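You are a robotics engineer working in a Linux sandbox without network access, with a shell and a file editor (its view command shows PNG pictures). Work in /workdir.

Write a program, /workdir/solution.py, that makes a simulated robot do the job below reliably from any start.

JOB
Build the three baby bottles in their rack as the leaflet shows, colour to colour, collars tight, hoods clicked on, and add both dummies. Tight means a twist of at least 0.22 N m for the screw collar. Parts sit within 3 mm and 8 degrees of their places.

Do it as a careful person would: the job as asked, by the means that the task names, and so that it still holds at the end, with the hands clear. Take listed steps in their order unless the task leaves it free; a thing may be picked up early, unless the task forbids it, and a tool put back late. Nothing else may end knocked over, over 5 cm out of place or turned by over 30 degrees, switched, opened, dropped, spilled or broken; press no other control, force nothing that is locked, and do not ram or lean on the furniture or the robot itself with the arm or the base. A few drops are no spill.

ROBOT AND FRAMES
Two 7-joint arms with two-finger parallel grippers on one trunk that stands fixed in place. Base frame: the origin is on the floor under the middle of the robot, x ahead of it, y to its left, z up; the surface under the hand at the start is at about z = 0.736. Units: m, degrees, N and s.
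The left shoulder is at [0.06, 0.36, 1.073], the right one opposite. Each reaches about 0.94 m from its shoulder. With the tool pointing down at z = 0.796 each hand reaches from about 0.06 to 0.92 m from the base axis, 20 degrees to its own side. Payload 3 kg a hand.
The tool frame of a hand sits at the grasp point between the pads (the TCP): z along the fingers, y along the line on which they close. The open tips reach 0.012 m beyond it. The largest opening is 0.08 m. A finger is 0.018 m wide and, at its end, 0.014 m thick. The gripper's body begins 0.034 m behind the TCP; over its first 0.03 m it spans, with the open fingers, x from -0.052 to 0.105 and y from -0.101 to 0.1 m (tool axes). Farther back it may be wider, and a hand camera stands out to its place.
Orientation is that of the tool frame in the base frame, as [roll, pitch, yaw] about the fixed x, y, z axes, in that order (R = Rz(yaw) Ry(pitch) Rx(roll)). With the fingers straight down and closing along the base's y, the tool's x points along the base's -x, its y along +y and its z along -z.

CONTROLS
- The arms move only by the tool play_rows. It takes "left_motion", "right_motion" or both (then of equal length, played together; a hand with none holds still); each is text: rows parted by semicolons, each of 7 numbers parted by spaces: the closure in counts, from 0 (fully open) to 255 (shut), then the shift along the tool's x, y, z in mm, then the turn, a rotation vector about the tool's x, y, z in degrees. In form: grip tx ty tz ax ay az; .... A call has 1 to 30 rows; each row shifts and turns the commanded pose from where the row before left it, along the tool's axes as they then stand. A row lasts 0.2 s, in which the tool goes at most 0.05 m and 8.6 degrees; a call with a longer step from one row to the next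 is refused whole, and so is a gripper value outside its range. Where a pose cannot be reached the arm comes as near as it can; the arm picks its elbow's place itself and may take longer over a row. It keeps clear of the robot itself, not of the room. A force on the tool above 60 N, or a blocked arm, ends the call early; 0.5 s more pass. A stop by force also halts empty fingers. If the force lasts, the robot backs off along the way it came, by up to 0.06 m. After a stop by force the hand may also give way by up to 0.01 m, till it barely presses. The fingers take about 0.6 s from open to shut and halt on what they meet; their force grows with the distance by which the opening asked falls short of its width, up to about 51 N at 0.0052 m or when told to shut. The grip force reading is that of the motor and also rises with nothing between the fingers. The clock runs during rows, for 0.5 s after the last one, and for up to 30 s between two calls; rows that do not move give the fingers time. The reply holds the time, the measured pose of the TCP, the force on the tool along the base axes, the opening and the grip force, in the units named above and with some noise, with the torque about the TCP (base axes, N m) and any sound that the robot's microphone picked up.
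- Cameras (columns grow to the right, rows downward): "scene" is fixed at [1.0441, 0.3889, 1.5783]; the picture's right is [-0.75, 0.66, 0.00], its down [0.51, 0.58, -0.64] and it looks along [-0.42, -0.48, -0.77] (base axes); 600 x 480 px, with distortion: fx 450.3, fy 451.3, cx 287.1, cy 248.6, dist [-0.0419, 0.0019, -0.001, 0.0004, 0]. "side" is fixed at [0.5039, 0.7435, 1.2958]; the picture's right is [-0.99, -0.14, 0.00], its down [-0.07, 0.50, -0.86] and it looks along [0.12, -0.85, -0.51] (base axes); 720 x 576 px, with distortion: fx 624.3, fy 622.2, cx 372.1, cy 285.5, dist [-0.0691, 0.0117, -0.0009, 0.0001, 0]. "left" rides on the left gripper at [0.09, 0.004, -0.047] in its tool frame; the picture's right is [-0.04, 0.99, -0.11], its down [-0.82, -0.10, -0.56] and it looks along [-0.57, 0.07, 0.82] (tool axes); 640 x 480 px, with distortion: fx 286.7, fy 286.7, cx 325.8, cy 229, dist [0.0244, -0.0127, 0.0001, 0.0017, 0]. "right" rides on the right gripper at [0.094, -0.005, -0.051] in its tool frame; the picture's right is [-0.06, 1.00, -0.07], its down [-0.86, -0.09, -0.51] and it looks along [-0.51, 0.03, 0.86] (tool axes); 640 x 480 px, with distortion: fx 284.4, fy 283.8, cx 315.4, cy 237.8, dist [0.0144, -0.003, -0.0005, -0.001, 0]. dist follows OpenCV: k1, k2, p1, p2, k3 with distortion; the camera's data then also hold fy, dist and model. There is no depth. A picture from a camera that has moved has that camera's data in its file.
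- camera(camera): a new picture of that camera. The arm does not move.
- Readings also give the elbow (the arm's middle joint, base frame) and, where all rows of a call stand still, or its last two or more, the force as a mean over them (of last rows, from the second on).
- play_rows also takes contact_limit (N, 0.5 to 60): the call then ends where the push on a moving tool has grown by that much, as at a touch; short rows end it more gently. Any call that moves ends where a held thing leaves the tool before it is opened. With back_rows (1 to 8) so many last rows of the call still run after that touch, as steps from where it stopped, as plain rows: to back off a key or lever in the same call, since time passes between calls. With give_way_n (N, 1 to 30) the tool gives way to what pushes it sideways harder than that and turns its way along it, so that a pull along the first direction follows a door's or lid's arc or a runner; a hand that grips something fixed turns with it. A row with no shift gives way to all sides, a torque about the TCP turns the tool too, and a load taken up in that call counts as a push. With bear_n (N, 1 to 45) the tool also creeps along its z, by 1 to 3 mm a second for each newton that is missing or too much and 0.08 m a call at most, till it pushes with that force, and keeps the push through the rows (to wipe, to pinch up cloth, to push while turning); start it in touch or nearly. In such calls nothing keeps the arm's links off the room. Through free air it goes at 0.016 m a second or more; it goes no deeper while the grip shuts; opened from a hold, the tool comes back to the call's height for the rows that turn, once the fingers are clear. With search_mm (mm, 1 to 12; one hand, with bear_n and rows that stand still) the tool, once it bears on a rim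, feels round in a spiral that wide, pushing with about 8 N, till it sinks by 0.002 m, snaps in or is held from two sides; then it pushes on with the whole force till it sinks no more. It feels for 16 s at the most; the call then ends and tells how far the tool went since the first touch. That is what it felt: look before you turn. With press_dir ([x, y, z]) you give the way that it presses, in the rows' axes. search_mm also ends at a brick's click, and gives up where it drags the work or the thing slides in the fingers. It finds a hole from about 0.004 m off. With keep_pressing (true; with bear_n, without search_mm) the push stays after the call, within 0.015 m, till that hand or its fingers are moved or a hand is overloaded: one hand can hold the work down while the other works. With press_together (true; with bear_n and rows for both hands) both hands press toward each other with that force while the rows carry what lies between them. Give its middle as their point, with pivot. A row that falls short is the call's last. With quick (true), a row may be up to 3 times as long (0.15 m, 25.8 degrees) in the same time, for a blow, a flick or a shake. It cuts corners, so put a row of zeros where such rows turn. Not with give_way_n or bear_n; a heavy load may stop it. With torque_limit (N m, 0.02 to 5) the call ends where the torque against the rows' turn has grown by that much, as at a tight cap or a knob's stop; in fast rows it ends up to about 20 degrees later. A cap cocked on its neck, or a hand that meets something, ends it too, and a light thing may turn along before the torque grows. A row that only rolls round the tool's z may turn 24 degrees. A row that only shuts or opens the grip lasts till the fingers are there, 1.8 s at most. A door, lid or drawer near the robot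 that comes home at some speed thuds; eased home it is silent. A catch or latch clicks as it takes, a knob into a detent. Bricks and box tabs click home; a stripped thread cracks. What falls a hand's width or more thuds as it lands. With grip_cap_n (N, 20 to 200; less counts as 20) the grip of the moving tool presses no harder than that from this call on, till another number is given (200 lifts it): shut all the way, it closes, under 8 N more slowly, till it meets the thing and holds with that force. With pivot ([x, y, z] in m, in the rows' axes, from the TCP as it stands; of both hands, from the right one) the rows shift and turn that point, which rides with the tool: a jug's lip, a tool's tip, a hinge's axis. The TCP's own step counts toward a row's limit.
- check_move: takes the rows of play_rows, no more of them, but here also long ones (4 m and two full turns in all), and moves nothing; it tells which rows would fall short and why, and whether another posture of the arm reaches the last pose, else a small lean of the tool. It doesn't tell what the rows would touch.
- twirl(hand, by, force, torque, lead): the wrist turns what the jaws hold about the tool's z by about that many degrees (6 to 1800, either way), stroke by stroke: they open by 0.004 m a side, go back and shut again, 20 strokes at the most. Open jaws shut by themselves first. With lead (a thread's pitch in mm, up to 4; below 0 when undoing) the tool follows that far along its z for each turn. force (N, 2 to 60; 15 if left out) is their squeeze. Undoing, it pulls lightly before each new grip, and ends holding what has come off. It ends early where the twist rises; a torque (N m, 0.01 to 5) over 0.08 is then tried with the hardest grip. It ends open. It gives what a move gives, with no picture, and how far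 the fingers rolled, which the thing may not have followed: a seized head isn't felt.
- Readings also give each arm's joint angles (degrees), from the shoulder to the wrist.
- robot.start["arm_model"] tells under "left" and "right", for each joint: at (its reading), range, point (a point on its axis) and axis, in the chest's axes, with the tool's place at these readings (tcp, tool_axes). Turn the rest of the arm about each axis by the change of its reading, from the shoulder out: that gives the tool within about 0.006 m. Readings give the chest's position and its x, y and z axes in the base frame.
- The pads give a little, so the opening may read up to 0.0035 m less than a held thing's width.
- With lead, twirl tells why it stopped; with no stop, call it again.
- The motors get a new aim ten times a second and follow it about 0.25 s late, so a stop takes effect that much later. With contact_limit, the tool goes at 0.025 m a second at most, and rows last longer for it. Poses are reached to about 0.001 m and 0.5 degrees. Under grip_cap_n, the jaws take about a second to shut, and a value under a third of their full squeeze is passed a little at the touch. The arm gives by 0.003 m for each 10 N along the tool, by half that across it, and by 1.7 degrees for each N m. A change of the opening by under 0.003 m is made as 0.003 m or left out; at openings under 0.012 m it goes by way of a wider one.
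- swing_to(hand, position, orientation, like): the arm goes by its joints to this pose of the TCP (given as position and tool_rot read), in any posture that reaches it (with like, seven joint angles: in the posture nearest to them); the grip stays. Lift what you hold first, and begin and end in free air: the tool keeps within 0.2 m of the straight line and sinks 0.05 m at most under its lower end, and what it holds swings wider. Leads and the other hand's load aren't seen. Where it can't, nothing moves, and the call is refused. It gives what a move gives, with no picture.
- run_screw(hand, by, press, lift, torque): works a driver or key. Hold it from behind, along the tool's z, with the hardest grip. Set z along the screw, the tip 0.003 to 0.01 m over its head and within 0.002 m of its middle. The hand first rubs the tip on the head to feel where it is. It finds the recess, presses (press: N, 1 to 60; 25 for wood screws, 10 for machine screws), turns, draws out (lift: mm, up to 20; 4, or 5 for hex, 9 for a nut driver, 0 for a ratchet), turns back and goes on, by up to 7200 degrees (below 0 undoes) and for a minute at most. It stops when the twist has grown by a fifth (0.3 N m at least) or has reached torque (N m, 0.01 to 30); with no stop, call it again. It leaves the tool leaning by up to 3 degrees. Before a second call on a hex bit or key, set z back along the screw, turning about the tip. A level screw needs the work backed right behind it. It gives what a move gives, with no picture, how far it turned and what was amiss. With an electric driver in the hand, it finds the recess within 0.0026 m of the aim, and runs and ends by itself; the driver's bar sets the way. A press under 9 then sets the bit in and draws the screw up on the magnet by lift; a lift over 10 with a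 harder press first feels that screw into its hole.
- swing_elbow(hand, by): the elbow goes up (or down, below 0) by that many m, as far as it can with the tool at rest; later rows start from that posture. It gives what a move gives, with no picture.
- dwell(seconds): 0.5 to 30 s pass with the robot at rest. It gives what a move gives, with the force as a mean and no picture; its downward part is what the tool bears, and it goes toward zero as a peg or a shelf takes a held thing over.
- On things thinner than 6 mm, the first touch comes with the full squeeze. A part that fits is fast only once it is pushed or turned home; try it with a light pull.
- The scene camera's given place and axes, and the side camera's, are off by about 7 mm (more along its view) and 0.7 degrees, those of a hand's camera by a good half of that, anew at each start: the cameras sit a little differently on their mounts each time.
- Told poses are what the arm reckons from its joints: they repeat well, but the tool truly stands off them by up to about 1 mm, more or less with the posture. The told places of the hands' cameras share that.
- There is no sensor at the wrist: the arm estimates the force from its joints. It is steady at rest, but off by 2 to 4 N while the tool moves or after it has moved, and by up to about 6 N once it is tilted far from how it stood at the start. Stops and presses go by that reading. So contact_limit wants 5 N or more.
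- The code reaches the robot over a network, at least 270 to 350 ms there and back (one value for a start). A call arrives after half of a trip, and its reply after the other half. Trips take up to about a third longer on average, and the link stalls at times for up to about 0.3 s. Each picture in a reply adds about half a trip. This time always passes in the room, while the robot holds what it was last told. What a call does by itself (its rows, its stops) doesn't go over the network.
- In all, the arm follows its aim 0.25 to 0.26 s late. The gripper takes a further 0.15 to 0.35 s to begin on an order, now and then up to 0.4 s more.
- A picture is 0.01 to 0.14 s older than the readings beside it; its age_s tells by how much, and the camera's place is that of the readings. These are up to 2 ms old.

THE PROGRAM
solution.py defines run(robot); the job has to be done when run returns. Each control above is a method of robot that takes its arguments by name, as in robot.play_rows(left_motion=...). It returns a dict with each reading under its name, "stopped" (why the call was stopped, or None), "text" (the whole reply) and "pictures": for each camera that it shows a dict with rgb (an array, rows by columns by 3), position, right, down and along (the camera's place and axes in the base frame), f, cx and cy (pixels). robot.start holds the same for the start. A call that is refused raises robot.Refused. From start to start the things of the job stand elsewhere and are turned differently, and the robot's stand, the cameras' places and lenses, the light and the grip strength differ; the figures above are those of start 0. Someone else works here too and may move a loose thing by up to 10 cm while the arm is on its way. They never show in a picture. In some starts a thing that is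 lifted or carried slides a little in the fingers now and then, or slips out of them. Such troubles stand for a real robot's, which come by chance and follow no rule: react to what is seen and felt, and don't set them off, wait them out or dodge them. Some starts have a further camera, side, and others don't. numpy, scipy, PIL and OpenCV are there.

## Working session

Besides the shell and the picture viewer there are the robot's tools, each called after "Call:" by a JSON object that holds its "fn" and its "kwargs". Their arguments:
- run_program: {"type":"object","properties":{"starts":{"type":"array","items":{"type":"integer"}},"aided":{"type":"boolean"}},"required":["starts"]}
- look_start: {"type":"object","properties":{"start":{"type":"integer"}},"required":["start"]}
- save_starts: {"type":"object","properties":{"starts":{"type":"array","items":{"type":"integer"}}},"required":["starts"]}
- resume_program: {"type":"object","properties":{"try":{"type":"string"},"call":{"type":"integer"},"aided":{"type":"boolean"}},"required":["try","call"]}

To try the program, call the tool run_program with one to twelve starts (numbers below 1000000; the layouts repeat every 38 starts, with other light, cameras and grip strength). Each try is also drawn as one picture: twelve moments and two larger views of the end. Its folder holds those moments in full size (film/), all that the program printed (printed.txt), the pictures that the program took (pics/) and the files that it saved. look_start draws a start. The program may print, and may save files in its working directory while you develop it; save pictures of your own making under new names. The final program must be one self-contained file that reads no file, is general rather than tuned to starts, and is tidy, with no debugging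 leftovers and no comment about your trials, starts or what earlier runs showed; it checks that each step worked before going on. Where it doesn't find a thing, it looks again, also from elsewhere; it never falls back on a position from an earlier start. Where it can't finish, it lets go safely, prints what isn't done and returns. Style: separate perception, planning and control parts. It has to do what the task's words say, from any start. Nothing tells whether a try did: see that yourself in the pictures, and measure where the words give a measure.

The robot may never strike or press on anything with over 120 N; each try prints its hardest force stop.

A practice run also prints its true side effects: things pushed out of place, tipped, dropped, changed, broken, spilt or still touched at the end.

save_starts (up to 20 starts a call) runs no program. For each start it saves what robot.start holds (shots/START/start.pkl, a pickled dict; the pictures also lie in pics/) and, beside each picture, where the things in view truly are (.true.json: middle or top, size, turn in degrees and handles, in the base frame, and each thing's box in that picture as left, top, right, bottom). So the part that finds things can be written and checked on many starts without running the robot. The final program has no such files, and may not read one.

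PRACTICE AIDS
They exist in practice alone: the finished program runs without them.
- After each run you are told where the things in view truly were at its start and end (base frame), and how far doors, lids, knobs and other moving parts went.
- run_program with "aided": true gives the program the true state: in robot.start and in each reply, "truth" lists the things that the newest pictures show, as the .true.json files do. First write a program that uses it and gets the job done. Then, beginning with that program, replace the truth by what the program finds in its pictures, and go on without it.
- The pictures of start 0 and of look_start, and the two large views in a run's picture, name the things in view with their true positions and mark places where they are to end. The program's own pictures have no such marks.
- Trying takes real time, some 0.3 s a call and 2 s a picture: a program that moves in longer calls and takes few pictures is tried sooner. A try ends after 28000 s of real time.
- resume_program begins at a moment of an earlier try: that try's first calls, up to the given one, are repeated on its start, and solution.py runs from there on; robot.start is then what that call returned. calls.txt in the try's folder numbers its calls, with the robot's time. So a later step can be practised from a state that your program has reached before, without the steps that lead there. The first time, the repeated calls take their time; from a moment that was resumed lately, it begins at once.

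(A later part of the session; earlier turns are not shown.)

```bash
cd /workdir && cat src/p0_head.py src/p1a_shapes.py
```

```text
"""Builds three baby bottles in their rack and adds both dummies.

Lengths are in mm, angles in degrees and poses are 4 x 4 matrices in the base frame.
The file runs from shapes over perception, planning and control to the job itself.
"""
import itertools
from dataclasses import dataclass, field, replace
from functools import cached_property

import cv2
import numpy as np
from scipy import ndimage
from scipy.spatial.transform import Rotation


class Setback(Exception):
    """A step did not work out; the job looks again and tries anew."""


# ----------------------------------------------------------------------------------------------
# Geometry (all of it also takes stacks of poses)
# ----------------------------------------------------------------------------------------------

def norm(vectors):
    return np.linalg.norm(vectors, axis=-1)


def unit(vectors):
    return vectors / (norm(vectors)[..., None] + 1e-12)


def frame(position=(0, 0, 0), rotation=np.eye(3)):
    position, rotation = np.asarray(position, float), np.asarray(rotation, float)
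    pose = np.zeros(np.broadcast_shapes(position.shape[:-1], rotation.shape[:-2]) + (4, 4))
    pose[..., :3, :3], pose[..., :3, 3], pose[..., 3, 3] = rotation, position, 1
    return pose


def shift(x=0, y=0, z=0):
    return frame(np.stack(np.broadcast_arrays(x, y, z), -1))


def rotation(vector):
    return Rotation.from_rotvec(vector, degrees=True).as_matrix()


def turn(axis, angle):
    return frame(rotation=rotation(np.multiply.outer(angle, np.eye(3)["xyz".index(axis)])))


def motion(step):
    """The pose change given by a shift and a rotation vector."""
    return frame(step[..., :3], rotation(step[..., 3:]))


def step_between(start, end):
    """The shift and rotation vector, in the axes of start, that lead to end."""
    change = np.linalg.inv(start) @ end
    return np.concatenate([change[..., :3, 3], Rotation.from_matrix(change[..., :3, :3]).as_rotvec(degrees=True)], -1)


def apply(pose, points):
    return np.asarray(points, float) @ np.swapaxes(pose[..., :3, :3], -1, -2) + pose[..., None, :3, 3]


def squared_up(axes):
    left, _, right = np.linalg.svd(axes)
    return left @ right


def tilt_of(pose):
    return np.degrees(np.arccos(np.clip(pose[..., 2, 2], -1, 1)))


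def combinations(*values):
    return np.array(list(itertools.product(*values)), float).T


DOWN = frame(rotation=np.diag([-1, 1, -1]))


# ----------------------------------------------------------------------------------------------
# Shapes
# ----------------------------------------------------------------------------------------------

BLUE, GREEN, YELLOW, ORANGE, PINK, GREY, WHITE, TABLE, PALE, DARK, OWN, ANY = range(12)
COLOUR_NAMES = {BLUE: "blue ", GREEN: "green ", YELLOW: "yellow "}


def revolve(radial, axial, angles):
    return np.stack(np.broadcast_arrays(radial * np.cos(angles), radial * np.sin(angles), axial), -1)


def evenly(start, end, spacing, least=1):
    count = max(least, round(abs(end - start) / spacing))
    return start + (np.arange(count) + 0.5) * (end - start) / count


class Lathe:
    """A turned solid, given by corners (radius, height, paint up to the next corner)."""

    def __init__(self, corners, at=(0, 0, 0)):
        self.at, corners = np.array(at, float), np.array(corners, float)
        self.starts, self.sides = corners[:-1, :2], np.diff(corners[:, :2], axis=0)
        normals = unit(self.sides[:, ::-1] * [1, -1])
        creases, skin, self.flanks = [], [], []
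        for index, (start, side, normal) in enumerate(zip(self.starts, self.sides, normals)):
            if index:
                angles = evenly(0, 2 * np.pi, 2.5 / start[0], 12)
                creases.append(np.stack([self.at + revolve(*start, angles), revolve(1, 0, angles + np.pi / 2),
                                         revolve(*normals[index - 1], angles), revolve(*normal, angles)], 1))
            if abs(normal[0]) > 0.15:
                self.flanks += [(*(start + share * side), *normal) for share in evenly(0, 1, 2.5 / norm(side))]
            for share in evenly(0, 1, 5 / norm(side)):
                radius, height = start + share * side
                angles = evenly(0, 2 * np.pi, 5 / radius, 6)
                skin.append(np.column_stack([self.at + revolve(radius, height, angles), revolve(*normal, angles),
                                             np.full(len(angles), corners[index, 2])]))
        self.creases, self.skin, self.flanks = np.concatenate(creases), np.concatenate(skin), np.array(self.flanks)

    def grazed(self, eye):
        """Points and tangents where the line of sight grazes the round flanks."""
        eye = eye - self.at
        radius, height, outward, upward = self.flanks.T
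        cosine = (radius - upward * (eye[2] - height) / outward) / (norm(eye[:2]) + 1e-9)
        radius, height, outward, upward = self.flanks[abs(cosine) < 1].T
        angles = np.arctan2(eye[1], eye[0]) + np.outer([-1, 1], np.arccos(cosine[abs(cosine) < 1]))
        return np.stack([self.at + revolve(radius, height, angles), revolve(-upward, outward, angles)], 2).reshape(-1, 2, 3)

    def hides(self, points, eye):
        rays, points = unit(eye - points), points - self.at
        rise = np.where(abs(self.sides[:, 1]) < 0.01, 0.01, self.sides[:, 1])
        slope = self.sides[:, 0] / rise
        radius, growth = self.starts[:, 0] + slope * (points[:, 2:] - self.starts[:, 1]), slope * rays[:, 2:]
        square = (rays[:, :2] ** 2).sum(1, keepdims=True) - growth ** 2 + 1e-12
        linear = (points[:, :2] * rays[:, :2]).sum(1, keepdims=True) - radius * growth
        root = linear ** 2 - square * ((points[:, :2] ** 2).sum(1, keepdims=True) - radius ** 2)
        way = (np.multiply.outer([-1, 1], np.sqrt(abs(root))) - linear) / square
        share = (points[:, 2:] + way * rays[:, 2:] - self.starts[:, 1]) / rise
        return ((root > 0) & (way > 0.5) & (abs(share - 0.5) <= 0.5)).any((0, 2))


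class Block:
    """A cuboid, given by its spans along x, y and z."""

    def __init__(self, *spans, paint=ANY):
        self.spans, self.paint = np.sort(np.array(spans, float)), paint
        self.corners = combinations(*self.spans).T

    def grid(self, fixed, spacing):
        return combinations(*[[span[fixed[axis]]] if axis in fixed else evenly(*span, spacing)
                              for axis, span in enumerate(self.spans)]).T

    @cached_property
    def creases(self):
        axes = np.eye(3)
        return np.concatenate([
            np.stack(np.broadcast_arrays(self.grid({one: first, other: second}, 6), axes[3 - one - other],
                                         (2 * first - 1) * axes[one], (2 * second - 1) * axes[other]), 1)
            for one, other in ((0, 1), (0, 2), (1, 2)) for first in (0, 1) for second in (0, 1)])

    @cached_property
    def skin(self):
        return np.array([(*point, *((2 * end - 1) * np.eye(3)[axis]), self.paint)
                         for axis in range(3) for end in (0, 1) for point in self.grid({axis: end}, 12)])

    def grazed(self, eye):
        return np.zeros((0, 2, 3))

    def hides(self, points, eye):
        ways = np.sort((self.spans - points[..., None]) / (unit(eye - points)[..., None] + 1e-12))
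        enters, leaves = ways[..., 0].max(1), ways[..., 1].min(1)
        return (leaves > np.maximum(enters, 0.5)) & (enters < norm(eye - points))

    def distance(self, points):
        beyond = abs(points - self.spans.mean(1)) - np.diff(self.spans)[:, 0] / 2
        return norm(np.maximum(beyond, 0)) + np.minimum(beyond.max(-1), 0)


class Shape:
    def __init__(self, *solids):
        self.solids = solids
        self.creases = np.concatenate([solid.creases for solid in solids])
        self.sharp = (self.creases[:, 2] * self.creases[:, 3]).sum(1) < 0.82
        skin = np.concatenate([solid.skin for solid in solids])
        self.points, self.normals, self.paints = skin[:, :3], skin[:, 3:6], skin[:, 6].astype(int)
        self.height, self.radius = self.creases[:, 0, 2].max(), norm(self.creases[:, 0, :2]).max()

    def hides(self, points, eye):
        return np.any([solid.hides(points, eye) for solid in self.solids], 0)

    def outline(self, eye):
        """Pairs of points, 0.1 mm apart, along all the edges that the eye can see."""
        facing = np.einsum("nkj,nj->nk", self.creases[:, 2:], eye - self.creases[:, 0]) > 0
        shown = np.where(self.sharp, facing.any(1), facing[:, 0] ^ facing[:, 1])
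        edges = np.concatenate([self.creases[shown, :2]] + [solid.grazed(eye) for solid in self.solids])
        edges = edges[~self.hides(edges[:, 0], eye)]
        return np.stack([edges[:, 0], edges[:, 0] + 0.1 * edges[:, 1]])


def tube(outer, inner, height, paint, at):
    return Lathe([(outer + 0.5, 0, ANY), (outer, 0, paint), (outer, height, paint), (inner, height, ANY),
                  (inner, 0, ANY), (inner - 0.5, 0, ANY)], at)


PLATE = 6.3
RINGS = {BLUE: (-90, 21, PLATE), GREEN: (0, 21, PLATE), YELLOW: (90, 21, PLATE)}
POSTS = [(-45, -33, PLATE), (45, -33, PLATE)]
LEAFLET_LEAN = 62
SHAPES = {
    "bottle": Shape(Lathe([(0, 0, ANY), (25, 0, ANY), (25, 80, ANY), (23, 86.1, ANY), (17.7, 90.3, ANY),
                           (17.6, 104.5, ANY), (14.7, 104.5, ANY), (14.7, 90, ANY)]),
                    Lathe([(25, 49.2, ANY), (25.1, 49.2, OWN), (25.1, 75.9, ANY), (25, 75.9, ANY)])),
    "vent": Shape(Lathe([(0, 0, ANY), (4.7, 0, PALE), (4.8, 39, PALE), (13.8, 39, PALE), (13.9, 44.5, ANY),
                         (16.9, 44.7, ANY), (16.9, 47.9, PALE), (6.3, 47.9, PALE), (6.4, 58.3, ANY),
                         (5, 60.2, PALE), (0, 60.4, ANY)])),
    "teat": Shape(Lathe([(0, 0, ORANGE), (17.3, 0, ANY), (17.3, 1.8, ORANGE), (12.6, 1.8, ORANGE),
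                         (12.6, 10.4, ORANGE), (10.5, 17.1, ORANGE), (5.2, 24.1, ORANGE), (5.9, 31, ORANGE),
                         (4.2, 36.3, ORANGE), (0, 36.8, ANY)])),
    "collar": Shape(Lathe([(0, 0, DARK), (18, 0.1, ANY), (18, 0, OWN), (22.4, 0, OWN), (22.4, 16.5, OWN),
                           (19.4, 17.3, OWN), (19.4, 24.1, OWN), (13.2, 24.1, ANY), (13.2, 24, DARK), (0, 24, ANY)])),
    "hood": Shape(Lathe([(0, 0, DARK), (19.7, 0.1, ANY), (19.7, 0, OWN), (22.4, 0, OWN), (22.4, 16.6, OWN),
                         (20.5, 30.1, OWN), (15, 37.3, OWN), (0, 37.3, ANY)])),
    "dummy": Shape(Lathe([(0, 0, ORANGE), (3.1, 0, ORANGE), (6.1, 2.1, ORANGE), (6.6, 7.9, ORANGE),
                          (4.4, 20, ORANGE), (4.5, 24, PINK), (20.1, 24.5, ANY), (20.1, 27.5, PINK),
                          (8.2, 28.7, PALE), (8.4, 38.4, PALE), (6.6, 42, PALE), (0, 42.3, ANY)])),
    "rack": Shape(Block((-127.3, 127.3), (-60.4, 60.4), (2, PLATE), paint=WHITE),
                  *[tube(29.8, 25.7, 20.7, colour, at) for colour, at in RINGS.items()],
                  *[tube(10.9, 7.2, 28.2, ANY, at) for at in POSTS]),
    "strip": Shape(Block((-137.5, 137.5), (-27.6, 27.6), (0, 3.7)),
                   *[tube(8.7, 5.7, 40.5, ANY, (x, 0, 3.7)) for x in (-114, -57, 0)],
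                   *[tube(10.8, 7.1, 29, ANY, (x, 0, 3.7)) for x in (57, 114)]),
    "leaflet": Shape(Block((0, 305), (-216, 216), (-0.5, 0), paint=WHITE)),
}
PAINTS = {"vent": GREY, "teat": ORANGE, "dummy": PINK}
SEAT_HEIGHTS = {"bottle": PLATE, "vent": 66.2, "teat": 114.3, "collar": 99.2, "hood": 117, "dummy": 9.8}
THREAD_START = 105.5
GUIDES = {"vent": "bottle", "teat": "vent", "collar": "bottle", "hood": "collar"}  # what each part centres on
FALLEN_TILTS = {"bottle": (90,), "vent": (75, 132), "teat": (110,), "collar": (90,), "hood": (92,), "dummy": (60, 131)}


def hand_blocks(gap):
    """The fingers, palm, housing, camera and wrist in the tool frame."""
    fingers = [Block((-width, width), (side * gap / 2, side * (gap / 2 + thickness)), span)
               for side in (-1, 1) for width, thickness, span in ((9, 14, (-10, 12)), (11, 27, (-34, -10)))]
    return fingers + [Block((-20, 20), (-103, 103), (-60, -34)), Block((-32, 32), (-104, 104), (-128, -60)),
                      Block((-54, -28), (-22, 22), (-92, -45)), Block((25, 80), (-8, 8), (-90, -55)),
                      Block((68, 112), (-24, 24), (-76, -28)), Block((-48, 48), (-48, 48), (-260, -110))]


@dataclass(eq=False)
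class Body:
    kind: str
    pose: np.ndarray
    scale: float = 1.0
    colour: int = ANY

    @property
    def shape(self):
        return SHAPES[self.kind]

    @property
    def name(self):
        return COLOUR_NAMES.get(self.colour, "") + self.kind

    @property
    def placing(self):
        return self.pose * [self.scale, self.scale, self.scale, 1]

    @property
    def centre(self):
        return self.at(self.shape.height / 2)

    @property
    def size(self):
        return self.scale * np.hypot(self.shape.radius, self.shape.height / 2)

    @property
    def points(self):
        return apply(self.placing, self.shape.points)

    def at(self, height):
        return self.pose[:3, 3] + self.scale * height * self.pose[:3, 2]

    def local(self, points):
        return (points - self.pose[:3, 3]) @ self.pose[:3, :3] / self.scale

    def hides(self, points, eye):
        hidden = norm(np.cross(unit(points - eye), self.centre - eye)) < self.size
        if hidden.any():
            hidden[hidden] = self.shape.hides(self.local(points[hidden]), self.local(eye))
        return hidden

    def moved(self, change):
        return replace(self, pose=change @ self.pose)
```

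```bash
cd /workdir && cat src/p1b_view.py
```

```text
# ----------------------------------------------------------------------------------------------
# Perception
# ----------------------------------------------------------------------------------------------

CHROMAS = np.float32([(-0.46, -0.29), (-0.22, 0.33), (0.4, 0.45), (0.39, 0.27), (0.23, -0.1), (-0.11, -0.045),
                      (0, 0), (-0.32, -0.03)])  # from BLUE to TABLE, under white light
CONVINCING = 0.28  # the likeness from which a thing counts as seen
TABLE_LEVEL = 738  # only a first guess; the rack tells the true height


def camera_pose(picture):
    return frame(1000 * np.array(picture["position"]),
                 squared_up(np.array([picture["right"], picture["down"], picture["along"]]).T))


def chroma(rgb):
    """Hue and saturation as a point in a plane."""
    return rgb @ np.float32([[1, 0], [-0.5, 0.866], [-0.5, -0.866]]) / (rgb.max(-1, keepdims=True) + 8)


def sample(image, pixels):
    count = pixels.size // 2
    sheet = np.resize(np.float32(pixels), (count // 64 + 1, 64, 2))
    values = cv2.remap(image, sheet, None, cv2.INTER_CUBIC, borderMode=cv2.BORDER_REPLICATE)
    return values.reshape(-1, 3)[:count].reshape(pixels.shape[:-1] + (3,))


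class Camera:
    """A hand camera; its true mount and its colour cast are measured on the rack."""

    def __init__(self, picture, tool):
        self.told_mount = self.mount = np.linalg.inv(tool) @ camera_pose(picture)
        self.focal = np.array([picture["f"], picture.get("fy", picture["f"])])
        self.middle = np.array([picture["cx"], picture["cy"]])
        self.distortion = np.array(picture.get("dist", np.zeros(5)))
        self.size = np.array(picture["rgb"].shape[1::-1])
        self.gains, self.chromas = np.ones(3, np.float32), CHROMAS.copy()

    def balance(self, white, table):
        self.gains = np.float32(white.mean() / white)
        shades = chroma(table * self.gains)
        self.chromas[TABLE] = np.median(shades[shades[:, 0] <= np.percentile(shades[:, 0], 50)], 0)

    def classify(self, image):
        """For each pixel, how likely each colour from BLUE to DARK is, from 0 to 255."""
        steps = np.arange(-100, 101) / 100
        likelihood = np.exp(-norm(combinations(steps, steps).T[:, None] - self.chromas) / 0.025)
        chances = likelihood / (likelihood.sum(1, keepdims=True) + 3e-5)
        chances = np.column_stack([chances, chances[:, GREY] + chances[:, WHITE]]).reshape(201, 201, -1)
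        shade, value = np.int32(100.5 + 100 * chroma(image * self.gains)), image.max(-1)
        dark = (2.5 - 4 * value / np.median(value)).clip(0, 1)
        return np.dstack([np.uint8(255 * chances)[shade[..., 0], shade[..., 1]], np.uint8(255 * dark)])

    def project(self, points):
        flat = points[..., :2] / np.maximum(points[..., 2:], 1)
        square = np.minimum((flat ** 2).sum(-1, keepdims=True), 2.5)
        radial, skew = self.distortion[:2], self.distortion[[3, 2]]
        stretch = 1 + square * (radial[0] + square * radial[1]) + 2 * (flat.clip(-2, 2) @ skew)[..., None]
        return (flat * stretch + square * skew) * self.focal + self.middle


def edge_layers(image):
    """For each pixel, how clearly an edge runs in each of twelve directions, from 0 to 255."""
    right, down = (cv2.Sobel(image, -1, *order, scale=0.25) for order in ((1, 0), (0, 1)))
    xx, xy, yy = (product.sum(-1) for product in (right * right, right * down, down * down))
    layers = []
    for cosine, sine in np.float32(revolve(1, 0, np.arange(12) * np.pi / 12)[:, :2]):
        along = xx * cosine ** 2 + 2 * xy * cosine * sine + yy * sine ** 2
        layers.append(np.uint8(255 * ((xx + yy - 4 * along) / (xx + yy + 2 * along + 150)).clip(0, 1)))
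    return np.dstack(layers)


class View:
    def __init__(self, camera, picture, gap):
        self.camera, self.gap = camera, gap
        self.tool = camera_pose(picture) @ np.linalg.inv(camera.told_mount)
        self.image = cv2.GaussianBlur(np.float32(picture["rgb"]), (0, 0), 0.7)
        self.edges = edge_layers(self.image)
        self.develop()

    def develop(self):
        """Works out what depends on the camera's calibration: the colours, and what the fingers cover."""
        self.paints = self.camera.classify(self.image)
        self.covered = np.pad(np.zeros(self.camera.size[::-1] - 8, np.uint8), 4, constant_values=1)
        for block in hand_blocks(self.gap)[:5]:
            corners = apply(np.linalg.inv(self.camera.mount), combinations(*(block.spans + [-1, 1])).T)
            cv2.fillConvexPoly(self.covered, cv2.convexHull(np.int32(self.camera.project(corners))), 1)

    @property
    def pose(self):
        return self.tool @ self.camera.mount

    @property
    def eye(self):
        return self.pose[:3, 3]

    def project(self, points):
        pose = self.pose
        return self.camera.project((points - pose[:3, 3]) @ pose[:3, :3])

    def cells(self, pixels):
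        cells = (pixels + 0.5).clip(0, self.camera.size - 1).astype(int)
        return cells[..., 1], cells[..., 0]

    def shows(self, points, others=()):
        shown = self.covered[self.cells(self.project(points))] == 0
        for other in others:
            shown[shown] = ~other.hides(points[shown], self.eye)
        return shown

    def colours(self, points):
        return sample(self.image, self.project(points)).clip(0)

    def pixels_per_mm(self, point):
        return self.camera.focal[0] / max(30, (point - self.eye) @ self.pose[:3, 2])

    def outline(self, body, others):
        outline = body.shape.outline(body.local(self.eye))
        return outline[:, self.shows(apply(body.placing, outline[0]), others)]

    def edges_near(self, outline, reach):
        """For each outline point: the nearest edge in the picture, its normal and its weight."""
        pixels, ahead = self.project(outline)
        along = unit(ahead - pixels)
        normals = along[:, ::-1] * [1, -1]
        offsets = np.arange(-np.ceil(2 * reach + 1.5), np.ceil(2 * reach + 1.5) + 0.1, 0.5)
        line = pixels[:, None] + offsets[:, None] * normals[:, None]
        profile = sum(sample(self.image, line + aside * along[:, None]) for aside in (-1, 0, 1)) / 3
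        slope = norm(profile[:, 2:] - profile[:, :-2])
        before, here, after = slope[:, :-2], slope[:, 1:-1], slope[:, 2:]
        merit = (here >= before) * (here > after) * here / (here + 8) * np.exp(-(offsets[2:-2] / reach) ** 2 / 2)
        best = np.arange(len(pixels)), merit.argmax(1)
        bend = np.minimum(before[best] - 2 * here[best] + after[best], -1e-3)
        offset = offsets[2:-2][best[1]] + (0.25 * (before[best] - after[best]) / bend).clip(-0.5, 0.5)
        return pixels + offset[:, None] * normals, normals, (merit[best] > 0) / (1 + 36 / (here[best] ** 2 + 1e-6))


def fit(build, spread, views, reaches, others=()):
    """The body build(values) whose outline lies best on the pictures' edges.

    The values are expected within about +-spread; reaches tells, round by round, how far to seek an edge.
    """
    spread = np.array(spread, float)
    values, nudges = np.zeros(len(spread)), np.diag(spread)[spread > 0]
    for reach in reaches:
        body, sights, trust, width = build(values), [], [], []
        for view in views:
            outline = view.outline(body, others)
            if outline.shape[1] > 8:
                pixels = max(1, reach * view.pixels_per_mm(body.centre))
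                edges, normals, weights = view.edges_near(apply(body.placing, outline), pixels)
                sights.append((view, outline[0], edges, normals))
                trust.extend(weights)
                width.extend([pixels / 2] * len(weights))
        if not sights:
            break

        def misses(trial):
            placing = build(trial).placing
            return np.concatenate([((view.project(apply(placing, points)) - edges) * normals).sum(1)
                                   for view, points, edges, normals in sights])

        miss = misses(values)
        slopes = np.array([misses(values + nudge / 100) - miss for nudge in nudges]) * 100
        step = np.zeros(len(nudges))
        for _ in range(4):
            weighted = slopes * trust / (1 + ((miss + step @ slopes) / width) ** 2)
            step = -np.linalg.solve(weighted @ slopes.T + 5 * np.eye(len(step)),
                                    weighted @ miss + 5 * values[spread > 0] / spread[spread > 0])
        values = values + step @ nudges
    return build(values)


def refine(body, spread, views, reaches, others=(), about=None):
    """Fits the body's pose; spread bounds its shifts and turns in the frame 'about' (else round its centre)."""
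    about = frame(body.centre) if about is None else about
    back = np.linalg.inv(about)
    return fit(lambda values: body.moved(about @ motion(values) @ back), spread, views, reaches, others)


def edge_match(body, views, others=(), shifts=np.zeros(3)):
    """The share of the body's outline that runs along edges in the pictures."""
    right, total = 0, 8
    for view in views:
        pixels, ahead = view.project(apply(body.placing, view.outline(body, others)))
        directions = np.round(np.arctan2(*(ahead - pixels).T[::-1]) * 12 / np.pi).astype(int) % 12
        slide = view.project(body.centre + shifts) - view.project(body.centre)
        right += view.edges[(*view.cells(pixels + slide[..., None, :]), directions)].sum(-1) / 255
        total += len(pixels)
    return right / total


def paint_match(body, views, others=(), shifts=np.zeros(3)):
    """The share of the body's visible skin that has its proper colour; small patches count for more."""
    right, total, points = 0, 1e-6, body.points
    paints = np.where(body.shape.paints == OWN, body.colour, body.shape.paints)
    for view in views:
        facing = (body.shape.normals * unit(body.local(view.eye) - body.shape.points)).sum(1)
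        seen = np.flatnonzero((facing > 0.1) & (paints != ANY))
        seen = seen[view.shows(points[seen], [body, *others])]
        weights = facing[seen] / np.sqrt(np.bincount(paints[seen], facing[seen])[paints[seen]] + 3)
        slide = view.project(body.centre + shifts) - view.project(body.centre)
        right += view.paints[(*view.cells(view.project(points[seen]) + slide[..., None, :]), paints[seen])] @ weights
        total += 255 * weights.sum()
    return right / total


def likeness(body, views, others=(), shifts=np.zeros(3)):
    return edge_match(body, views, others, shifts) * paint_match(body, views, others, shifts)


def slid(body, distance, views, others=()):
    """The likeness and the body after it is slid over the table to where it matches best."""
    steps = np.arange(-distance, distance + 0.1, 2)
    shifts = combinations(steps, steps, [0]).T
    scores = likeness(body, views, others, shifts)
    return scores.max(), body.moved(frame(shifts[scores.argmax()]))


class Chart:
    """What several views agree on over a patch of the table."""
    CELL = 5

    def __init__(self, views, middle, half_sizes):
        self.views = views
        self.cells = np.stack(np.meshgrid(*[at + np.arange(-half, half + 1, self.CELL)
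                                            for at, half in zip(middle, half_sizes)], indexing="ij"), -1)

    def votes(self, level):
        """For each cell at that height: the votes for each colour, and how many views cast them."""
        points = np.insert(self.cells.reshape(-1, 2), 2, level, 1)
        votes, voters = np.zeros((len(points), DARK + 1)), np.zeros(len(points))
        for view in self.views:
            shown = np.flatnonzero(norm(points - view.eye) < 640)
            shown = shown[view.shows(points[shown])]
            votes[shown] += view.paints[view.cells(view.project(points[shown]))] / 255
            voters[shown] += 1
        return votes.reshape(self.cells.shape[:2] + (-1,)), voters.reshape(self.cells.shape[:2] + (1,))

    def colours(self, level):
        votes, voters = self.votes(level)
        return votes / (voters + 0.5)

    def bare(self, level):
        """1 where some view has seen the bare table."""
        votes, voters = self.votes(level)
        return (votes[..., TABLE] / (0.6 + 0.25 * voters[..., 0])).clip(0, 1)

    def best_place(self, marks, yaws, level):
        """The pose at which the marks (layer, points) gather the most."""
        best = []
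        for yaw in yaws:
            score = 0
            for layer, points in marks:
                stencil = np.zeros((121, 121))
                np.add.at(stencil, tuple(np.int32(apply(turn("z", yaw), points)[:, :2].T / self.CELL + 60.5)), 1)
                score = score + cv2.filter2D(layer, -1, stencil / len(points), borderType=cv2.BORDER_CONSTANT)
            best.append((score.max(), yaw, *self.cells.reshape(-1, 2)[score.argmax()]))
        _, yaw, x, y = max(best)
        return shift(x, y, level) @ turn("z", yaw)

    def peaks(self, level, colours):
        """(strength, colour, point) for each blob of these colours."""
        heights = level + np.arange(8, 75, 11)
        volume, peaks = np.stack([self.colours(height) for height in heights], 2), []
        for colour in colours:
            blobs = ndimage.gaussian_filter(volume[..., colour], (2.2, 2.2, 0.4) if colour <= YELLOW else (1.5, 1.5, 0.4))
            for row, column, layer in np.argwhere((blobs == ndimage.maximum_filter(blobs, (7, 7, 5))) & (blobs > 0.18)):
                peaks.append((blobs[row, column, layer], colour, np.append(self.cells[row, column], heights[layer])))
        return sorted(peaks, key=lambda peak: -peak[0])


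def patch(x_span, y_span):
    return combinations(evenly(*x_span, 5), evenly(*y_span, 5), [0]).T


def border(half_length, half_width):
    points = patch((-half_length - 15, half_length + 15), (-half_width - 15, half_width + 15))
    return points[(abs(points[:, :2]) > [half_length, half_width]).any(1)]


def spot_rack(chart, level):
    plate, rings = chart.colours(level + PLATE), chart.colours(level + 20)
    marks = [(rings[..., colour], at + revolve(np.array([[24], [28], [32]]), 0, np.arange(40) / 6.37).reshape(-1, 3))
             for colour, at in RINGS.items()]
    marks += [(plate[..., WHITE], patch((-115, 115), (-55, -10))), (plate[..., TABLE], border(135, 66))]
    return Body("rack", chart.best_place(marks, range(0, 360, 5), level))


def resized(body, values):
    return replace(body, pose=body.pose @ shift(*values[:3]) @ turn("z", values[3]), scale=body.scale + values[4])


def calibrate(rack, views, cameras):
    """Fits the rack's pose and size together with the cameras' mounts."""
    def build(values):
        for camera, change in zip(cameras, values[5:].reshape(-1, 6)):
            camera.mount = camera.told_mount @ motion(change)
        return resized(rack, values)

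    return fit(build, [10, 10, 10, 4, 0.06] + [4, 4, 6, 0.5, 0.5, 0.5] * len(cameras),
               [view for view in views if norm(view.eye - rack.centre) < 540], (9, 9, 6, 6, 4, 3, 2, 1.5, 1, 1))
```

```bash
cd /workdir && cat src/p1c_find.py
```

```text
def best_views(views, point, others=(), count=5):
    showing = [view for view in views if view.shows(point[None], others)[0]]
    return sorted(showing, key=lambda view: norm(view.eye - point))[:count]


def find_leaflet(chart, level):
    """The leaflet's two boards, from the gap that they leave in the bare table."""
    bare = chart.bare(level)
    beside = np.vstack([patch((5, 60), (215, 260)), patch((5, 60), (-260, -215))])
    foot = chart.best_place([(bare, patch((-30, -5), (-200, 200))), (bare, beside),
                             (-2 * bare, patch((5, 60), (-210, 210)))], range(-50, 51, 2), level)

    def build(values):
        return Body("leaflet", foot @ shift(*values[:2]) @ turn("z", values[2]) @ turn("y", -LEAFLET_LEAN), 1 + values[3])

    front = fit(build, [10, 10, 3, 0.08], chart.views, (20, 20, 12, 8, 4, 2))
    ridge = frame(apply(front.placing, [[305, 0, 0]])[0])
    return [front, front.moved(ridge @ turn("z", 180) @ np.linalg.inv(ridge))]


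def find_strip(chart, level, scale):
    bare = chart.bare(level)
    pose = chart.best_place([(bare, border(140 * scale, 29 * scale)), (-bare, scale * patch((-137, 137), (-26, 26)))],
                            range(0, 180, 3), level)
    views = best_views(chart.views, pose[:3, 3])
    return max((refine(Body("strip", pose @ turn("z", yaw), scale), [5, 5, 0, 0, 0, 2], views, (4, 3, 2, 1))
                for yaw in (0, 180)), key=lambda strip: edge_match(strip, views))


def resting(part, tilt, azimuth, point, level):
    """The part resting at that level, with its coloured portion over or under the point."""
    part = replace(part, pose=turn("z", azimuth) @ turn("y", tilt))
    painted = part.points[np.isin(part.shape.paints, (OWN, PALE, part.colour))].mean(0)
    return part.moved(shift(*(point - painted)[:2], level - part.points[:, 2].min()))


def best_pose(part, point, level, fallen, views, others):
    """The likeness and pose of the part if it stands, or has fallen, at the point."""
    if fallen:
        guesses = [resting(part, tilt, azimuth, point, level)
                   for tilt in FALLEN_TILTS[part.kind] for azimuth in range(0, 360, 15)]
    else:
        guesses = [resting(part, tilt, 0, point, level) for tilt in (0, 180)[:1 + (part.kind in ("collar", "hood"))]]
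        guesses += [guesses[0].moved(shift(z=PLATE))]
    ranked = sorted((slid(guess, 28 if part.kind == "bottle" else 18, views, others) for guess in guesses),
                    key=lambda entry: -entry[0])
    spread = [5, 5, 4, 12, 12, 12] if fallen else [5, 5, 2, 0, 0, 0]
    bodies = [ranked[0][1]] + [refine(guess, spread, views, (3, 2, 1), others)
                               for score, guess in ranked[:3] if score > max(0.12, 0.75 * ranked[0][0])]
    return max(((likeness(body, views, others), body) for body in bodies), key=lambda entry: entry[0])


def gap_between(body, point):
    return norm(body.points - point).min()


def levelled(body):
    """The same turned part, spun about its axis until its y axis is level."""
    axis, tilt = body.pose[:3, 2], tilt_of(body.pose)
    azimuth = np.degrees(np.arctan2(axis[1], axis[0])) if 1 < tilt < 179 else 0
    return replace(body, pose=frame(body.pose[:3, 3]) @ turn("z", azimuth) @ turn("y", tilt))


def find_parts(wanted, chart, level, known):
    """Those of the wanted parts that the chart's views show, beside the known things."""
    wanted, found = list(wanted), []
    peaks = chart.peaks(level, {part.colour for part in wanted})
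    for fallen in (False, True):
        others, matches = known + found, []
        sorts = {(part.kind, part.colour): part for part in wanted}.values()
        for part in sorts:
            points = [point for _, colour, point in peaks if colour == part.colour and all(
                gap_between(other, point) > 11 for other in others if other.kind not in ("strip", "rack"))]
            for point in points[:6 if fallen else 16]:
                views = best_views(chart.views, point, [other for other in others if other.kind == "leaflet"])
                if len(views) > 1:
                    matches.append(best_pose(part, point, level, fallen, views, others))
        for score, body in sorted(matches, key=lambda match: -match[0]):
            same = [part for part in wanted if part.name == body.name]
            if same and score > CONVINCING and all(norm(body.centre - other.centre) > 25 for other in found):
                wanted.remove(same[0])
                found.append(levelled(body))
                note("found", body.name, body.centre, tilt_of(body.pose), score)  # dev
    return found


def find_walls(chart, level):
    """Points on the walls that may rise behind the table's far and left edges."""
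    patches, _ = ndimage.label(ndimage.binary_opening(chart.bare(level) > 0.5, iterations=2))
    table = chart.cells[patches == np.bincount(patches[patches > 0]).argmax()]
    corners = cv2.convexHull(np.float32(table))[:, 0]
    return np.array([(*(start + share * (end - start)), level + height)
                     for start, end in zip(corners, np.roll(corners, -1, 0)) if unit(end - start) @ [-1, 1] > 0.3
                     for share in evenly(0, 1, 30 / norm(end - start)) for height in range(15, 600, 30)])


@dataclass(eq=False)
class Step:
    """One part to add: its place on the rack and the steps that it rests on."""
    kind: str
    colour: int
    spot: tuple
    below: list
    label: str
    placed: bool = False
    done: bool = False


def leaflet_steps():
    steps = []
    for kind in ("bottle", "vent", "teat", "collar", "hood"):
        for colour, spot in RINGS.items():
            steps.append(Step(kind, PAINTS.get(kind, colour), spot, [step for step in steps if step.spot == spot],
                              f"the {kind} at the {COLOUR_NAMES[colour]}ring"))
    return steps + [Step("dummy", PINK, spot, [], f"dummy {number}") for number, spot in enumerate(POSTS, 1)]


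class Scene:
    """What is where, as far as the pictures have shown it."""

    def __init__(self, middle):
        self.middle, self.level = middle, TABLE_LEVEL
        self.steps, self.rack, self.leaflet, self.strip, self.loose = leaflet_steps(), None, [], None, []
        self.walls, self.free_spots = np.zeros((0, 3)), np.zeros((0, 2))

    def seat(self, step):
        """The step's part as it sits once it is in place."""
        height = THREAD_START if step.kind == "collar" and not step.done else SEAT_HEIGHTS[step.kind]
        place = apply(self.rack.placing, [(*step.spot[:2], height)])[0]
        return Body(step.kind, frame(place), self.rack.scale, step.colour)

    def built(self, but=()):
        return [self.seat(step) for step in self.steps if step.placed and step not in but]

    def bodies(self, but=()):
        bodies = [self.rack, self.strip, *self.leaflet, *self.loose]
        return [body for body in bodies if body and body not in but] + self.built(but)

    def missing(self):
        parts = [self.seat(step) for step in self.steps if not step.placed]
        for body in self.loose:
            parts.remove(next(part for part in parts if part.name == body.name))
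        return parts

    def chart(self, views):
        return Chart(views, (660, self.middle + 40), (480, 740))

    def find_rack(self, views):
        """Balances the cameras' colours and finds the rack and the leaflet; tells whether the rack is there."""
        cameras = list(dict.fromkeys(view.camera for view in views))
        table = patch((450, 900), (-400, 450))[::3] + [0, self.middle, self.level]
        for camera in cameras:
            shades = np.vstack([view.colours(table[view.shows(table)]) for view in views if view.camera is camera])
            camera.balance(np.median(shades[shades.min(1) >= np.percentile(shades.min(1), 88)], 0), shades)
        for view in views:
            view.develop()
        chart = self.chart(views)
        rack = calibrate(spot_rack(chart, self.level), views, cameras)
        note("rack", rack.centre, rack.scale, likeness(rack, best_views(views, rack.centre)))  # dev
        if likeness(rack, best_views(views, rack.centre)) < CONVINCING:
            return False
        self.rack, self.level = rack, rack.pose[2, 3]
        self.leaflet, self.walls = find_leaflet(chart, self.level), find_walls(chart, self.level)
        return True

    def take_stock(self, views):
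        """Calibrates the cameras for good and finds all the other things."""
        self.rack = calibrate(self.rack, views, list(dict.fromkeys(view.camera for view in views)))
        self.level = self.rack.pose[2, 3]
        for view in views:
            view.develop()
        chart = self.chart(views)
        self.strip = find_strip(chart, self.level, self.rack.scale)
        inland = ndimage.binary_erosion(ndimage.binary_fill_holes(chart.bare(self.level) > 0.5), iterations=20)
        self.free_spots = chart.cells[::4, ::4][inland[::4, ::4]]
        self.loose = find_parts(self.missing(), chart, self.level, self.bodies())

    def update(self, views):
        """Forgets what these views don't bear out, and seeks all that is missing in them."""
        chart = self.chart(views)
        if len(best_views(views, self.rack.centre)) > 1 and not self.track_rack(views):
            before = self.rack
            self.rack = replace(spot_rack(chart, self.level), scale=before.scale)
            if not self.track_rack(views):
                self.rack = before
        for part in list(self.loose):
            showing = best_views(views, part.centre, self.bodies(but=[part]))
            if len(showing) > 1:
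                self.track(part, showing)
        self.loose += find_parts(self.missing(), chart, self.level, self.bodies())

    def track_rack(self, views, held=()):
        others = [*self.bodies(but=[self.rack]), *held]
        rack = refine(self.rack, [8, 8, 1, 0, 0, 4], views, (8, 5, 3, 1.5, 0.7, 0.7), others)
        note(" rack", step_between(self.rack.pose, rack.pose)[[0, 1, 2, 5]], likeness(rack, views, others))  # dev
        if likeness(rack, views, others) < CONVINCING:
            return False
        self.rack = rack
        return True

    def track(self, part, views):
        """The loose part as these views show it; if they don't, it is forgotten."""
        self.loose.remove(part)
        others, swing = self.bodies(), 8 * (1 < tilt_of(part.pose) < 179)
        seen = refine(part, [5, 5, 1, swing, swing, swing], views, (4, 2, 1, 0.5), others)
        note(" track", part.name, seen.centre - part.centre, tilt_of(seen.pose), likeness(seen, views, others))  # dev
        if likeness(seen, views, others) < CONVINCING:
            return None
        self.loose.append(levelled(seen))
        return self.loose[-1]

    def held(self, part, view):
        """The part as it really lies between the fingers, or None."""
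        guesses = [part.moved(view.tool @ turn("y", swing) @ np.linalg.inv(view.tool) @ shift(z=-sag))
                   for sag in (0, 5, 10, -5) for swing in (0, -15, 15)]
        best, seen = 0, None
        for guess in guesses:
            body = refine(guess, [4, 2, 4, 3, 12, 3], [view], (4, 2.5, 1.5, 0.8, 0.4), about=view.tool)
            score = likeness(body, [view])
            if score > best:
                best, seen = score, body
            if best > 0.5:
                break
        note(" held", part.name, (seen.centre - part.centre) @ view.tool[:3, :3], np.degrees(seen.pose[:3, 2] - part.pose[:3, 2]) @ view.tool[:3, :2], best, edge_match(seen, [view]))  # dev
        return seen if best > 0.2 else None

    def aim(self, step, view, held=()):
        """Where the step's part belongs, going by the rack and by the part that it fits on; else None."""
        if not self.track_rack([view], held):
            return None
        seat = self.seat(step)
        if not step.below:
            return seat
        guide = next(lower for lower in step.below if lower.kind == GUIDES[step.kind])
        expected, others = self.seat(guide), [*self.bodies(but=[guide]), *held]
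        seen = refine(expected, [1, 1, 0, 0, 0, 0], [view], (2, 1, 0.5), others)
        note(" aim", guide.kind, (seen.centre - expected.centre) @ view.tool[:3, :3], likeness(seen, [view], others))  # dev
        return seat.moved(frame(seen.centre - expected.centre)) if likeness(seen, [view], others) > 0.15 else None

    def sighting(self, step, views):
        """The step's part as it is seen on or near its seat, or None."""
        seat, others = self.seat(step), self.bodies(but=[step])
        bodies = [refine(seat.moved(shift(z=rise)), [3, 3, 3, 6, 6, 0], views, (3, 2, 1, 0.5), others) for rise in (0, 6)]
        seen = max(bodies, key=lambda body: likeness(body, views, others))
        note(" sight", seat.name, seen.centre - seat.centre, tilt_of(seen.pose), likeness(seen, views, others))  # dev
        return levelled(seen) if likeness(seen, views, others) > 0.2 else None
```

```bash
cd /workdir && cat src/p2a_arm.py src/p2b_plan.py
```

```text
# ----------------------------------------------------------------------------------------------
# Planning
# ----------------------------------------------------------------------------------------------

HOVER = 55
TOP_GRIPS = {"bottle": (91, 35.2), "vent": (49, 12.7), "teat": (3.3, 25.2), "collar": (9.5, 44.8),
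             "hood": (7, 44.8), "dummy": (30, 16.6)}  # how far down the finger tips go, and the width there
SIDE_GRIPS = {"bottle": (50, 50), "vent": (45, 33.8), "teat": (4, 34.6), "collar": (9, 44.8),
              "hood": (12, 44.8), "dummy": (26, 40.2)}  # where a fallen part is taken to turn it, and the width
ENTRIES = {"bottle": 21, "vent": 45, "teat": 13, "collar": 46, "hood": 35, "dummy": 25}  # how deep each goes in
FOREARM = Block((-380, 55), (-120, 120), (-58, 58))


class Arm:
    """Kinematics of one arm, with its elbow kept upright."""

    def __init__(self, start, side):
        model = start["arm_model"][side]
        chest = frame(1000 * np.array(start["chest position"]), squared_up(np.array(start["chest axes"]).T))
        self.at = np.array(model["at"])
        self.points = apply(chest, 1000 * np.array(model["point"]))
        self.axes = unit(np.array(model["axis"]) @ chest[:3, :3].T)
        self.tool = chest @ frame(1000 * np.array(model["tcp"]), squared_up(np.array(model["tool_axes"]).T))
        self.shoulder = self.points[0]
        self.low, self.high = np.array(model["range"]).T + [[15], [-15]]
        self.low[3], self.low[5] = 42, 14  # a straight elbow or wrist makes the arm swing about
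        self.high[3] += 9

    def forward(self, joints):
        """Tool poses, joint points and joint axes for rows of joint angles."""
        link, points, axes = frame(np.zeros((len(joints), 3))), [], []
        for point, axis, angle in zip(self.points, self.axes, (joints - self.at).T):
            points.append(link[:, :3, :3] @ point + link[:, :3, 3])
            axes.append(link[:, :3, :3] @ axis)
            spin = rotation(angle[:, None] * axis)
            link = link @ frame(point - spin @ point, spin)
        return link @ self.tool, np.stack(points, 1), np.stack(axes, 1)

    def solve(self, poses):
        """Joint angles for the poses, and by how many degrees they keep off the limits."""
        out = poses[:, :3, 3] - 200 * poses[:, :3, 2] - self.shoulder
        joints = np.tile([0.0, 20, 0, 100, 0, 60, -45], (len(poses), 1))
        joints[:, 0] = np.degrees(np.arctan2(out[:, 1], out[:, 0])) * self.axes[0, 2]
        for _ in range(20):
            tool, points, axes = self.forward(joints)
            twist = Rotation.from_matrix(poses[:, :3, :3] @ tool[:, :3, :3].transpose(0, 2, 1)).as_rotvec()
            error = np.hstack([(poses[:, :3, 3] - tool[:, :3, 3]) / 200, twist])
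            slopes = np.concatenate([np.cross(axes, tool[:, None, :3, 3] - points) / 200, axes], 2)
            slopes[:, 2] = 0
            damped = slopes.transpose(0, 2, 1) @ slopes + 1e-3 * np.eye(6)
            joints += np.degrees(slopes @ np.linalg.solve(damped, error[..., None]))[..., 0].clip(-30, 30)
            joints[:, 6] = (joints[:, 6] + 225) % 360 - 225
            joints[:, [3, 5]] = np.maximum(joints[:, [3, 5]], self.low[[3, 5]] - 8)
        spare = np.minimum(joints - self.low, self.high - joints).min(1)
        return joints, np.where(norm(error) < 0.003, spare, -90)

    def forearm(self, joints):
        """Frames at the wrist, with x along the forearm and y along the wrist's hinge."""
        _, points, axes = self.forward(joints)
        along = unit(points[:, 4] - points[:, 3])
        upward = unit(np.cross(along, axes[:, 5]))
        return frame(points[:, 4], np.stack([along, np.cross(upward, along), upward], -1))

    def sweep(self, start, end):
        """Tool poses, close together, along the even joint motion between two postures."""
        joints = np.linspace(start, end, 2 + int(abs(end - start).max() / 2))
        return self.forward(joints)[0], joints

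    def drawn_in(self, pose):
        """The pose, brought toward the shoulder as far as it takes to reach it."""
        inward = unit((self.shoulder - pose[:3, 3]) * [1, 1, 0])
        poses = frame(np.outer([*range(0, 300, 10), *range(-10, -150, -10)], inward)) @ pose
        return poses[np.argmax(self.solve(poses)[1] > -3)]


def line(start, end, stride, swing):
    """Poses along the straight way to the end, at most that far apart."""
    step = step_between(start, end)
    count = int(max(norm(step[:3]) / stride, norm(step[3:]) / swing)) + 1
    return start @ motion(np.outer(np.arange(1, count + 1) / count, step))


def thinned(poses):
    """As few of the poses as full-length rows allow."""
    kept = [poses[0]]
    for pose, following in zip(poses[1:], poses[2:]):
        step = step_between(kept[-1], following)
        if norm(step[:3]) > 47 or norm(step[3:]) > 8.2:
            kept.append(pose)
    return kept + [poses[-1]]


def lowered_onto(held, tool, seat):
    """The tool pose that stands the held part upright on its seat, with the least turn."""
    righting = frame(rotation=rotation(unit(np.cross(held.pose[:3, 2], [0, 0, 1])) * tilt_of(held.pose)))
    return frame(seat.pose[:3, 3]) @ righting @ frame(-held.pose[:3, 3]) @ tool


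def top_grip(part, lean):
    """The tool pose in the part's frame, and the width between the pads."""
    tips, width = part.scale * np.array(TOP_GRIPS[part.kind])
    height = tips + 12 * np.cos(np.radians(lean)) + 9 * abs(np.sin(np.radians(lean)))
    return shift(z=height) @ DOWN @ turn("y", lean), width


@dataclass
class Transfer:
    cost: float
    hand: object
    part: Body
    width: float
    opening: float
    pick: np.ndarray
    place: np.ndarray


class Planner:
    SPINS = turn("z", np.arange(0, 360, 10))

    def __init__(self, scene, hands):
        self.scene, self.hands = scene, hands

    def obstacles(self, hand, but=(), parked=True):
        """Points on everything that the hand has to keep off, the other arm included."""
        other = next(other for other in self.hands if other is not hand)
        pose = self.home(other) if parked else other.pose
        forearm = other.arm.forearm(other.arm.solve(pose[None])[0] if parked else other.joints[None])[0]
        points = np.vstack([self.scene.walls, *[body.points for body in self.scene.bodies(but)],
                            *[apply(pose, block.creases[:, 0]) for block in hand_blocks(80)],
                            apply(forearm, FOREARM.skin[::5, :3])])
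        points = points[np.argsort(-points[:, 2])]
        return points[np.unique(points // 6, axis=0, return_index=True)[1]]

    def clearance(self, arm, poses, joints, blocks, obstacles, floor):
        """How far, up to 30, the blocks on the tool and the forearm stay from the obstacles and the floor."""
        rooms = []
        for frames, block in [(poses, block) for block in blocks] + [(arm.forearm(joints), FOREARM)]:
            corners = apply(frames, block.corners)
            near = ((obstacles > corners.min((0, 1)) - 30) & (obstacles < corners.max((0, 1)) + 30)).all(1)
            room = block.distance(apply(np.linalg.inv(frames), obstacles[near])).min(1, initial=30)
            rooms.append(np.minimum(room, corners[..., 2].min(1) - floor))
        return np.minimum(np.min(rooms[:2], 0) + 3.5, np.min(rooms[2:], 0))  # the finger tips may come closer

    def costs(self, hand, poses, gap, rise, obstacles):
        """How awkward it is to come down to each pose from that far above; infinite if it can't be done."""
        joints, spare = hand.arm.solve(np.concatenate([poses, shift(z=rise) @ poses]))
        joints, spare = joints[:len(poses)], spare.reshape(2, -1).min(0)
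        costs, able = np.full(len(poses), np.inf), spare > 0
        if able.any():
            room = self.clearance(hand.arm, poses[able], joints[able], hand_blocks(gap), obstacles, self.scene.level)
            costs[able] = (np.where(room > 4.5, 250 / room.clip(1, 25) - 10, np.inf) + 100 / (spare[able].clip(0, 15) + 5) - 5
                           + abs(joints[able, 6] + 30) / 40 + abs(joints[able, 4]) / 15)
        return costs

    def best_pick(self, hand, part, grip, width, obstacles):
        """The cost, opening and tool pose for taking the part with that grip."""
        poses = part.pose @ self.SPINS @ grip
        if tilt_of(part.pose) > 30:
            poses = poses[abs(poses[:, 2, 1]) < 0.2]
        options = []
        if all(block.distance(apply(np.linalg.inv(poses[0]), part.points)).min() > 3 for block in hand_blocks(0)[4:]):
            for extra, play in ((0, 22), (4, 10)):
                costs = self.costs(hand, poses, width + play, HOVER, obstacles) + 30 * abs(poses[:, 2, 1])
                options.append((costs.min() + extra, width + play, poses[costs.argmin()]))
                if costs.min() < 6:
                    break
        return min(options, key=lambda option: option[0], default=(np.inf, 0, None))

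    def transfer(self, parts, step):
        """The best way to take one of the parts straight to the step's seat, or None."""
        seat, best = self.scene.seat(step), None
        at_seat = {hand: self.obstacles(hand, but=step.below) for hand in self.hands}
        at_part = {(hand, part): self.obstacles(hand, but=[part]) for hand in self.hands for part in parts}
        for lean, hand in itertools.product((0, -10, 10, -20, 20, -28, 28, -36, 36, -44, 44), self.hands):
            cost = abs(lean) / 3 + lean ** 2 / 100 + 3 * hand.parked
            if best and cost >= best.cost:
                continue
            grip, width = top_grip(seat, lean)
            places = seat.pose @ self.SPINS @ grip
            costs = cost + self.costs(hand, places, width + 12, ENTRIES[step.kind] + 25, at_seat[hand])
            for part in parts:
                if costs.min() < (best.cost if best else np.inf):
                    extra, opening, pick = self.best_pick(hand, part, grip, width, at_part[hand, part])
                    if costs.min() + extra < (best.cost if best else np.inf):
                        best = Transfer(costs.min() + extra, hand, part, width, opening, pick, places[costs.argmin()])
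        return best

    def stroke(self, step, grip_at, gap):
        """The hand and the longest clockwise run of tool poses, grip_at(lean) each, round the step's seat."""
        options = []
        for lean, hand in itertools.product((0, -10, 10, -20, 20, -30, 30), self.hands):
            if lean and options and min(option[0] for option in options) < abs(lean):
                break
            poses = self.scene.seat(step).pose @ self.SPINS[::-1] @ grip_at(lean)
            costs = self.costs(hand, poses, gap, 45, self.obstacles(hand, but=[step, *step.below]))
            for first in range(36):
                run = list(itertools.takewhile(lambda index: costs[index] < 40, (first + np.arange(25)) % 36))
                if len(run) > 3:
                    cost = abs(lean) + 25 - len(run) + costs[run].mean() + 3 * hand.parked
                    options.append((cost, hand, poses[run]))
        if not options:
            raise Setback("no hand gets at it")
        return min(options, key=lambda option: option[0])[1:]

    def route(self, hand, goal, gap):
        """Tool poses that lead up, across and down to the goal without touching anything."""
        arm, obstacles = hand.arm, self.obstacles(hand, parked=False)
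        blocks = hand_blocks(max(gap, hand.gap)) + [Block((-9, 9), (-gap / 2, gap / 2), (-34, 12))]
        if hand.load:
            blocks.append(Block(*zip(hand.load.points.min(0), hand.load.points.max(0))))
        floor = self.scene.level + (115 if any(not step.placed for step in self.scene.steps[:3]) else 65)

        def climbs(pose):
            options = []
            for rise in (0, 30, 60, 100, 150, 210, 280):
                top = arm.drawn_in(shift(z=rise) @ pose) if rise else pose
                poses = np.concatenate([[pose], line(pose, top, 15, 4)])
                joints = arm.solve(poses)[0]
                room = self.clearance(arm, poses, joints, blocks, obstacles, self.scene.level)
                if room.min() > min(room[0] - 3, 10):
                    options.append((rise, top, joints[-1]))
            return options

        best = (0, None)
        for up, down in sorted(itertools.product(climbs(hand.pose), climbs(goal)), key=lambda pair: pair[0][0] + pair[1][0]):
            poses, joints = arm.sweep(up[2], down[2])
            room = self.clearance(arm, poses, joints, blocks, obstacles, floor).min()
            if room > best[0]:
                best = (room, [up[1]] * bool(up[0]) + thinned(poses)[1:-1] + [down[1]] * bool(down[0]) + [goal])
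            if room > 16:
                break
        if best[0] < 4:
            raise Setback("there is no free way")
        return best[1]

    def home(self, hand):
        """Where the hand waits while the other one works."""
        outward = np.clip(hand.sign * self.scene.middle - 60, 0, 180) / 5.5
        return frame(hand.arm.shoulder) @ turn("z", hand.sign * outward) @ shift(330, 0, 150) @ DOWN

    def survey(self, hand, nudge):
        """Tool poses from which the hand's camera overlooks its half of the table, from above the leaflet."""
        poses = []
        for x, y, yaw, lean in ((450, 90, 0, 20), (460, 360, 20, 20), (620, 330, 95, 30), (770, 360, 150, 32), (720, 110, 165, 32)):
            attitude = turn("z", -hand.sign * yaw) @ DOWN @ turn("y", lean)
            eye = np.array([x + nudge, self.scene.middle + 30 + hand.sign * (y + nudge), self.scene.level + 420])
            poses.append(hand.arm.drawn_in(frame(eye - (attitude @ hand.camera.mount)[:3, 3]) @ attitude))
        return [pose for pose, spare in zip(poses, hand.arm.solve(np.array(poses))[1]) if spare > -8]

    def viewpoints(self, hand, target, count, turning=360):
        """Tool poses, unlike each other and well above all parts, from which the camera sees the target."""
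        yaw, lean, distance, aside = combinations(range(0, 360, 20), (-20, 0, 20), (260, 330, 400), (0, -0.25))
        attitudes = turn("z", yaw) @ DOWN @ turn("y", lean)
        cameras = attitudes @ hand.camera.mount
        sights = cameras[:, :3, 2] + aside[:, None] * cameras[:, :3, 1]
        poses = frame(target - distance[:, None] * sights - cameras[:, :3, 3]) @ attitudes
        joints, spare = hand.arm.solve(poses)
        room = self.clearance(hand.arm, poses, joints, hand_blocks(80), self.obstacles(hand), self.scene.level + 130)
        able = np.flatnonzero((spare > 5) & (room > 25) & (abs(joints[:, 6] - hand.joints[6]) < turning))
        if not len(able):
            return []
        traits, chosen = (poses[:, :3, :3] * [1, 1, 3]).reshape(-1, 9), [able[distance[able].argmin()]]
        while len(chosen) < min(count, len(able)):
            chosen.append(able[np.argmax(norm(traits[able, None] - traits[chosen]).min(1) / distance[able])])
        chosen.sort(key=lambda index: joints[index, 6], reverse=bool(hand.joints[6] > joints[chosen, 6].mean()))
        return list(poses[chosen])
```

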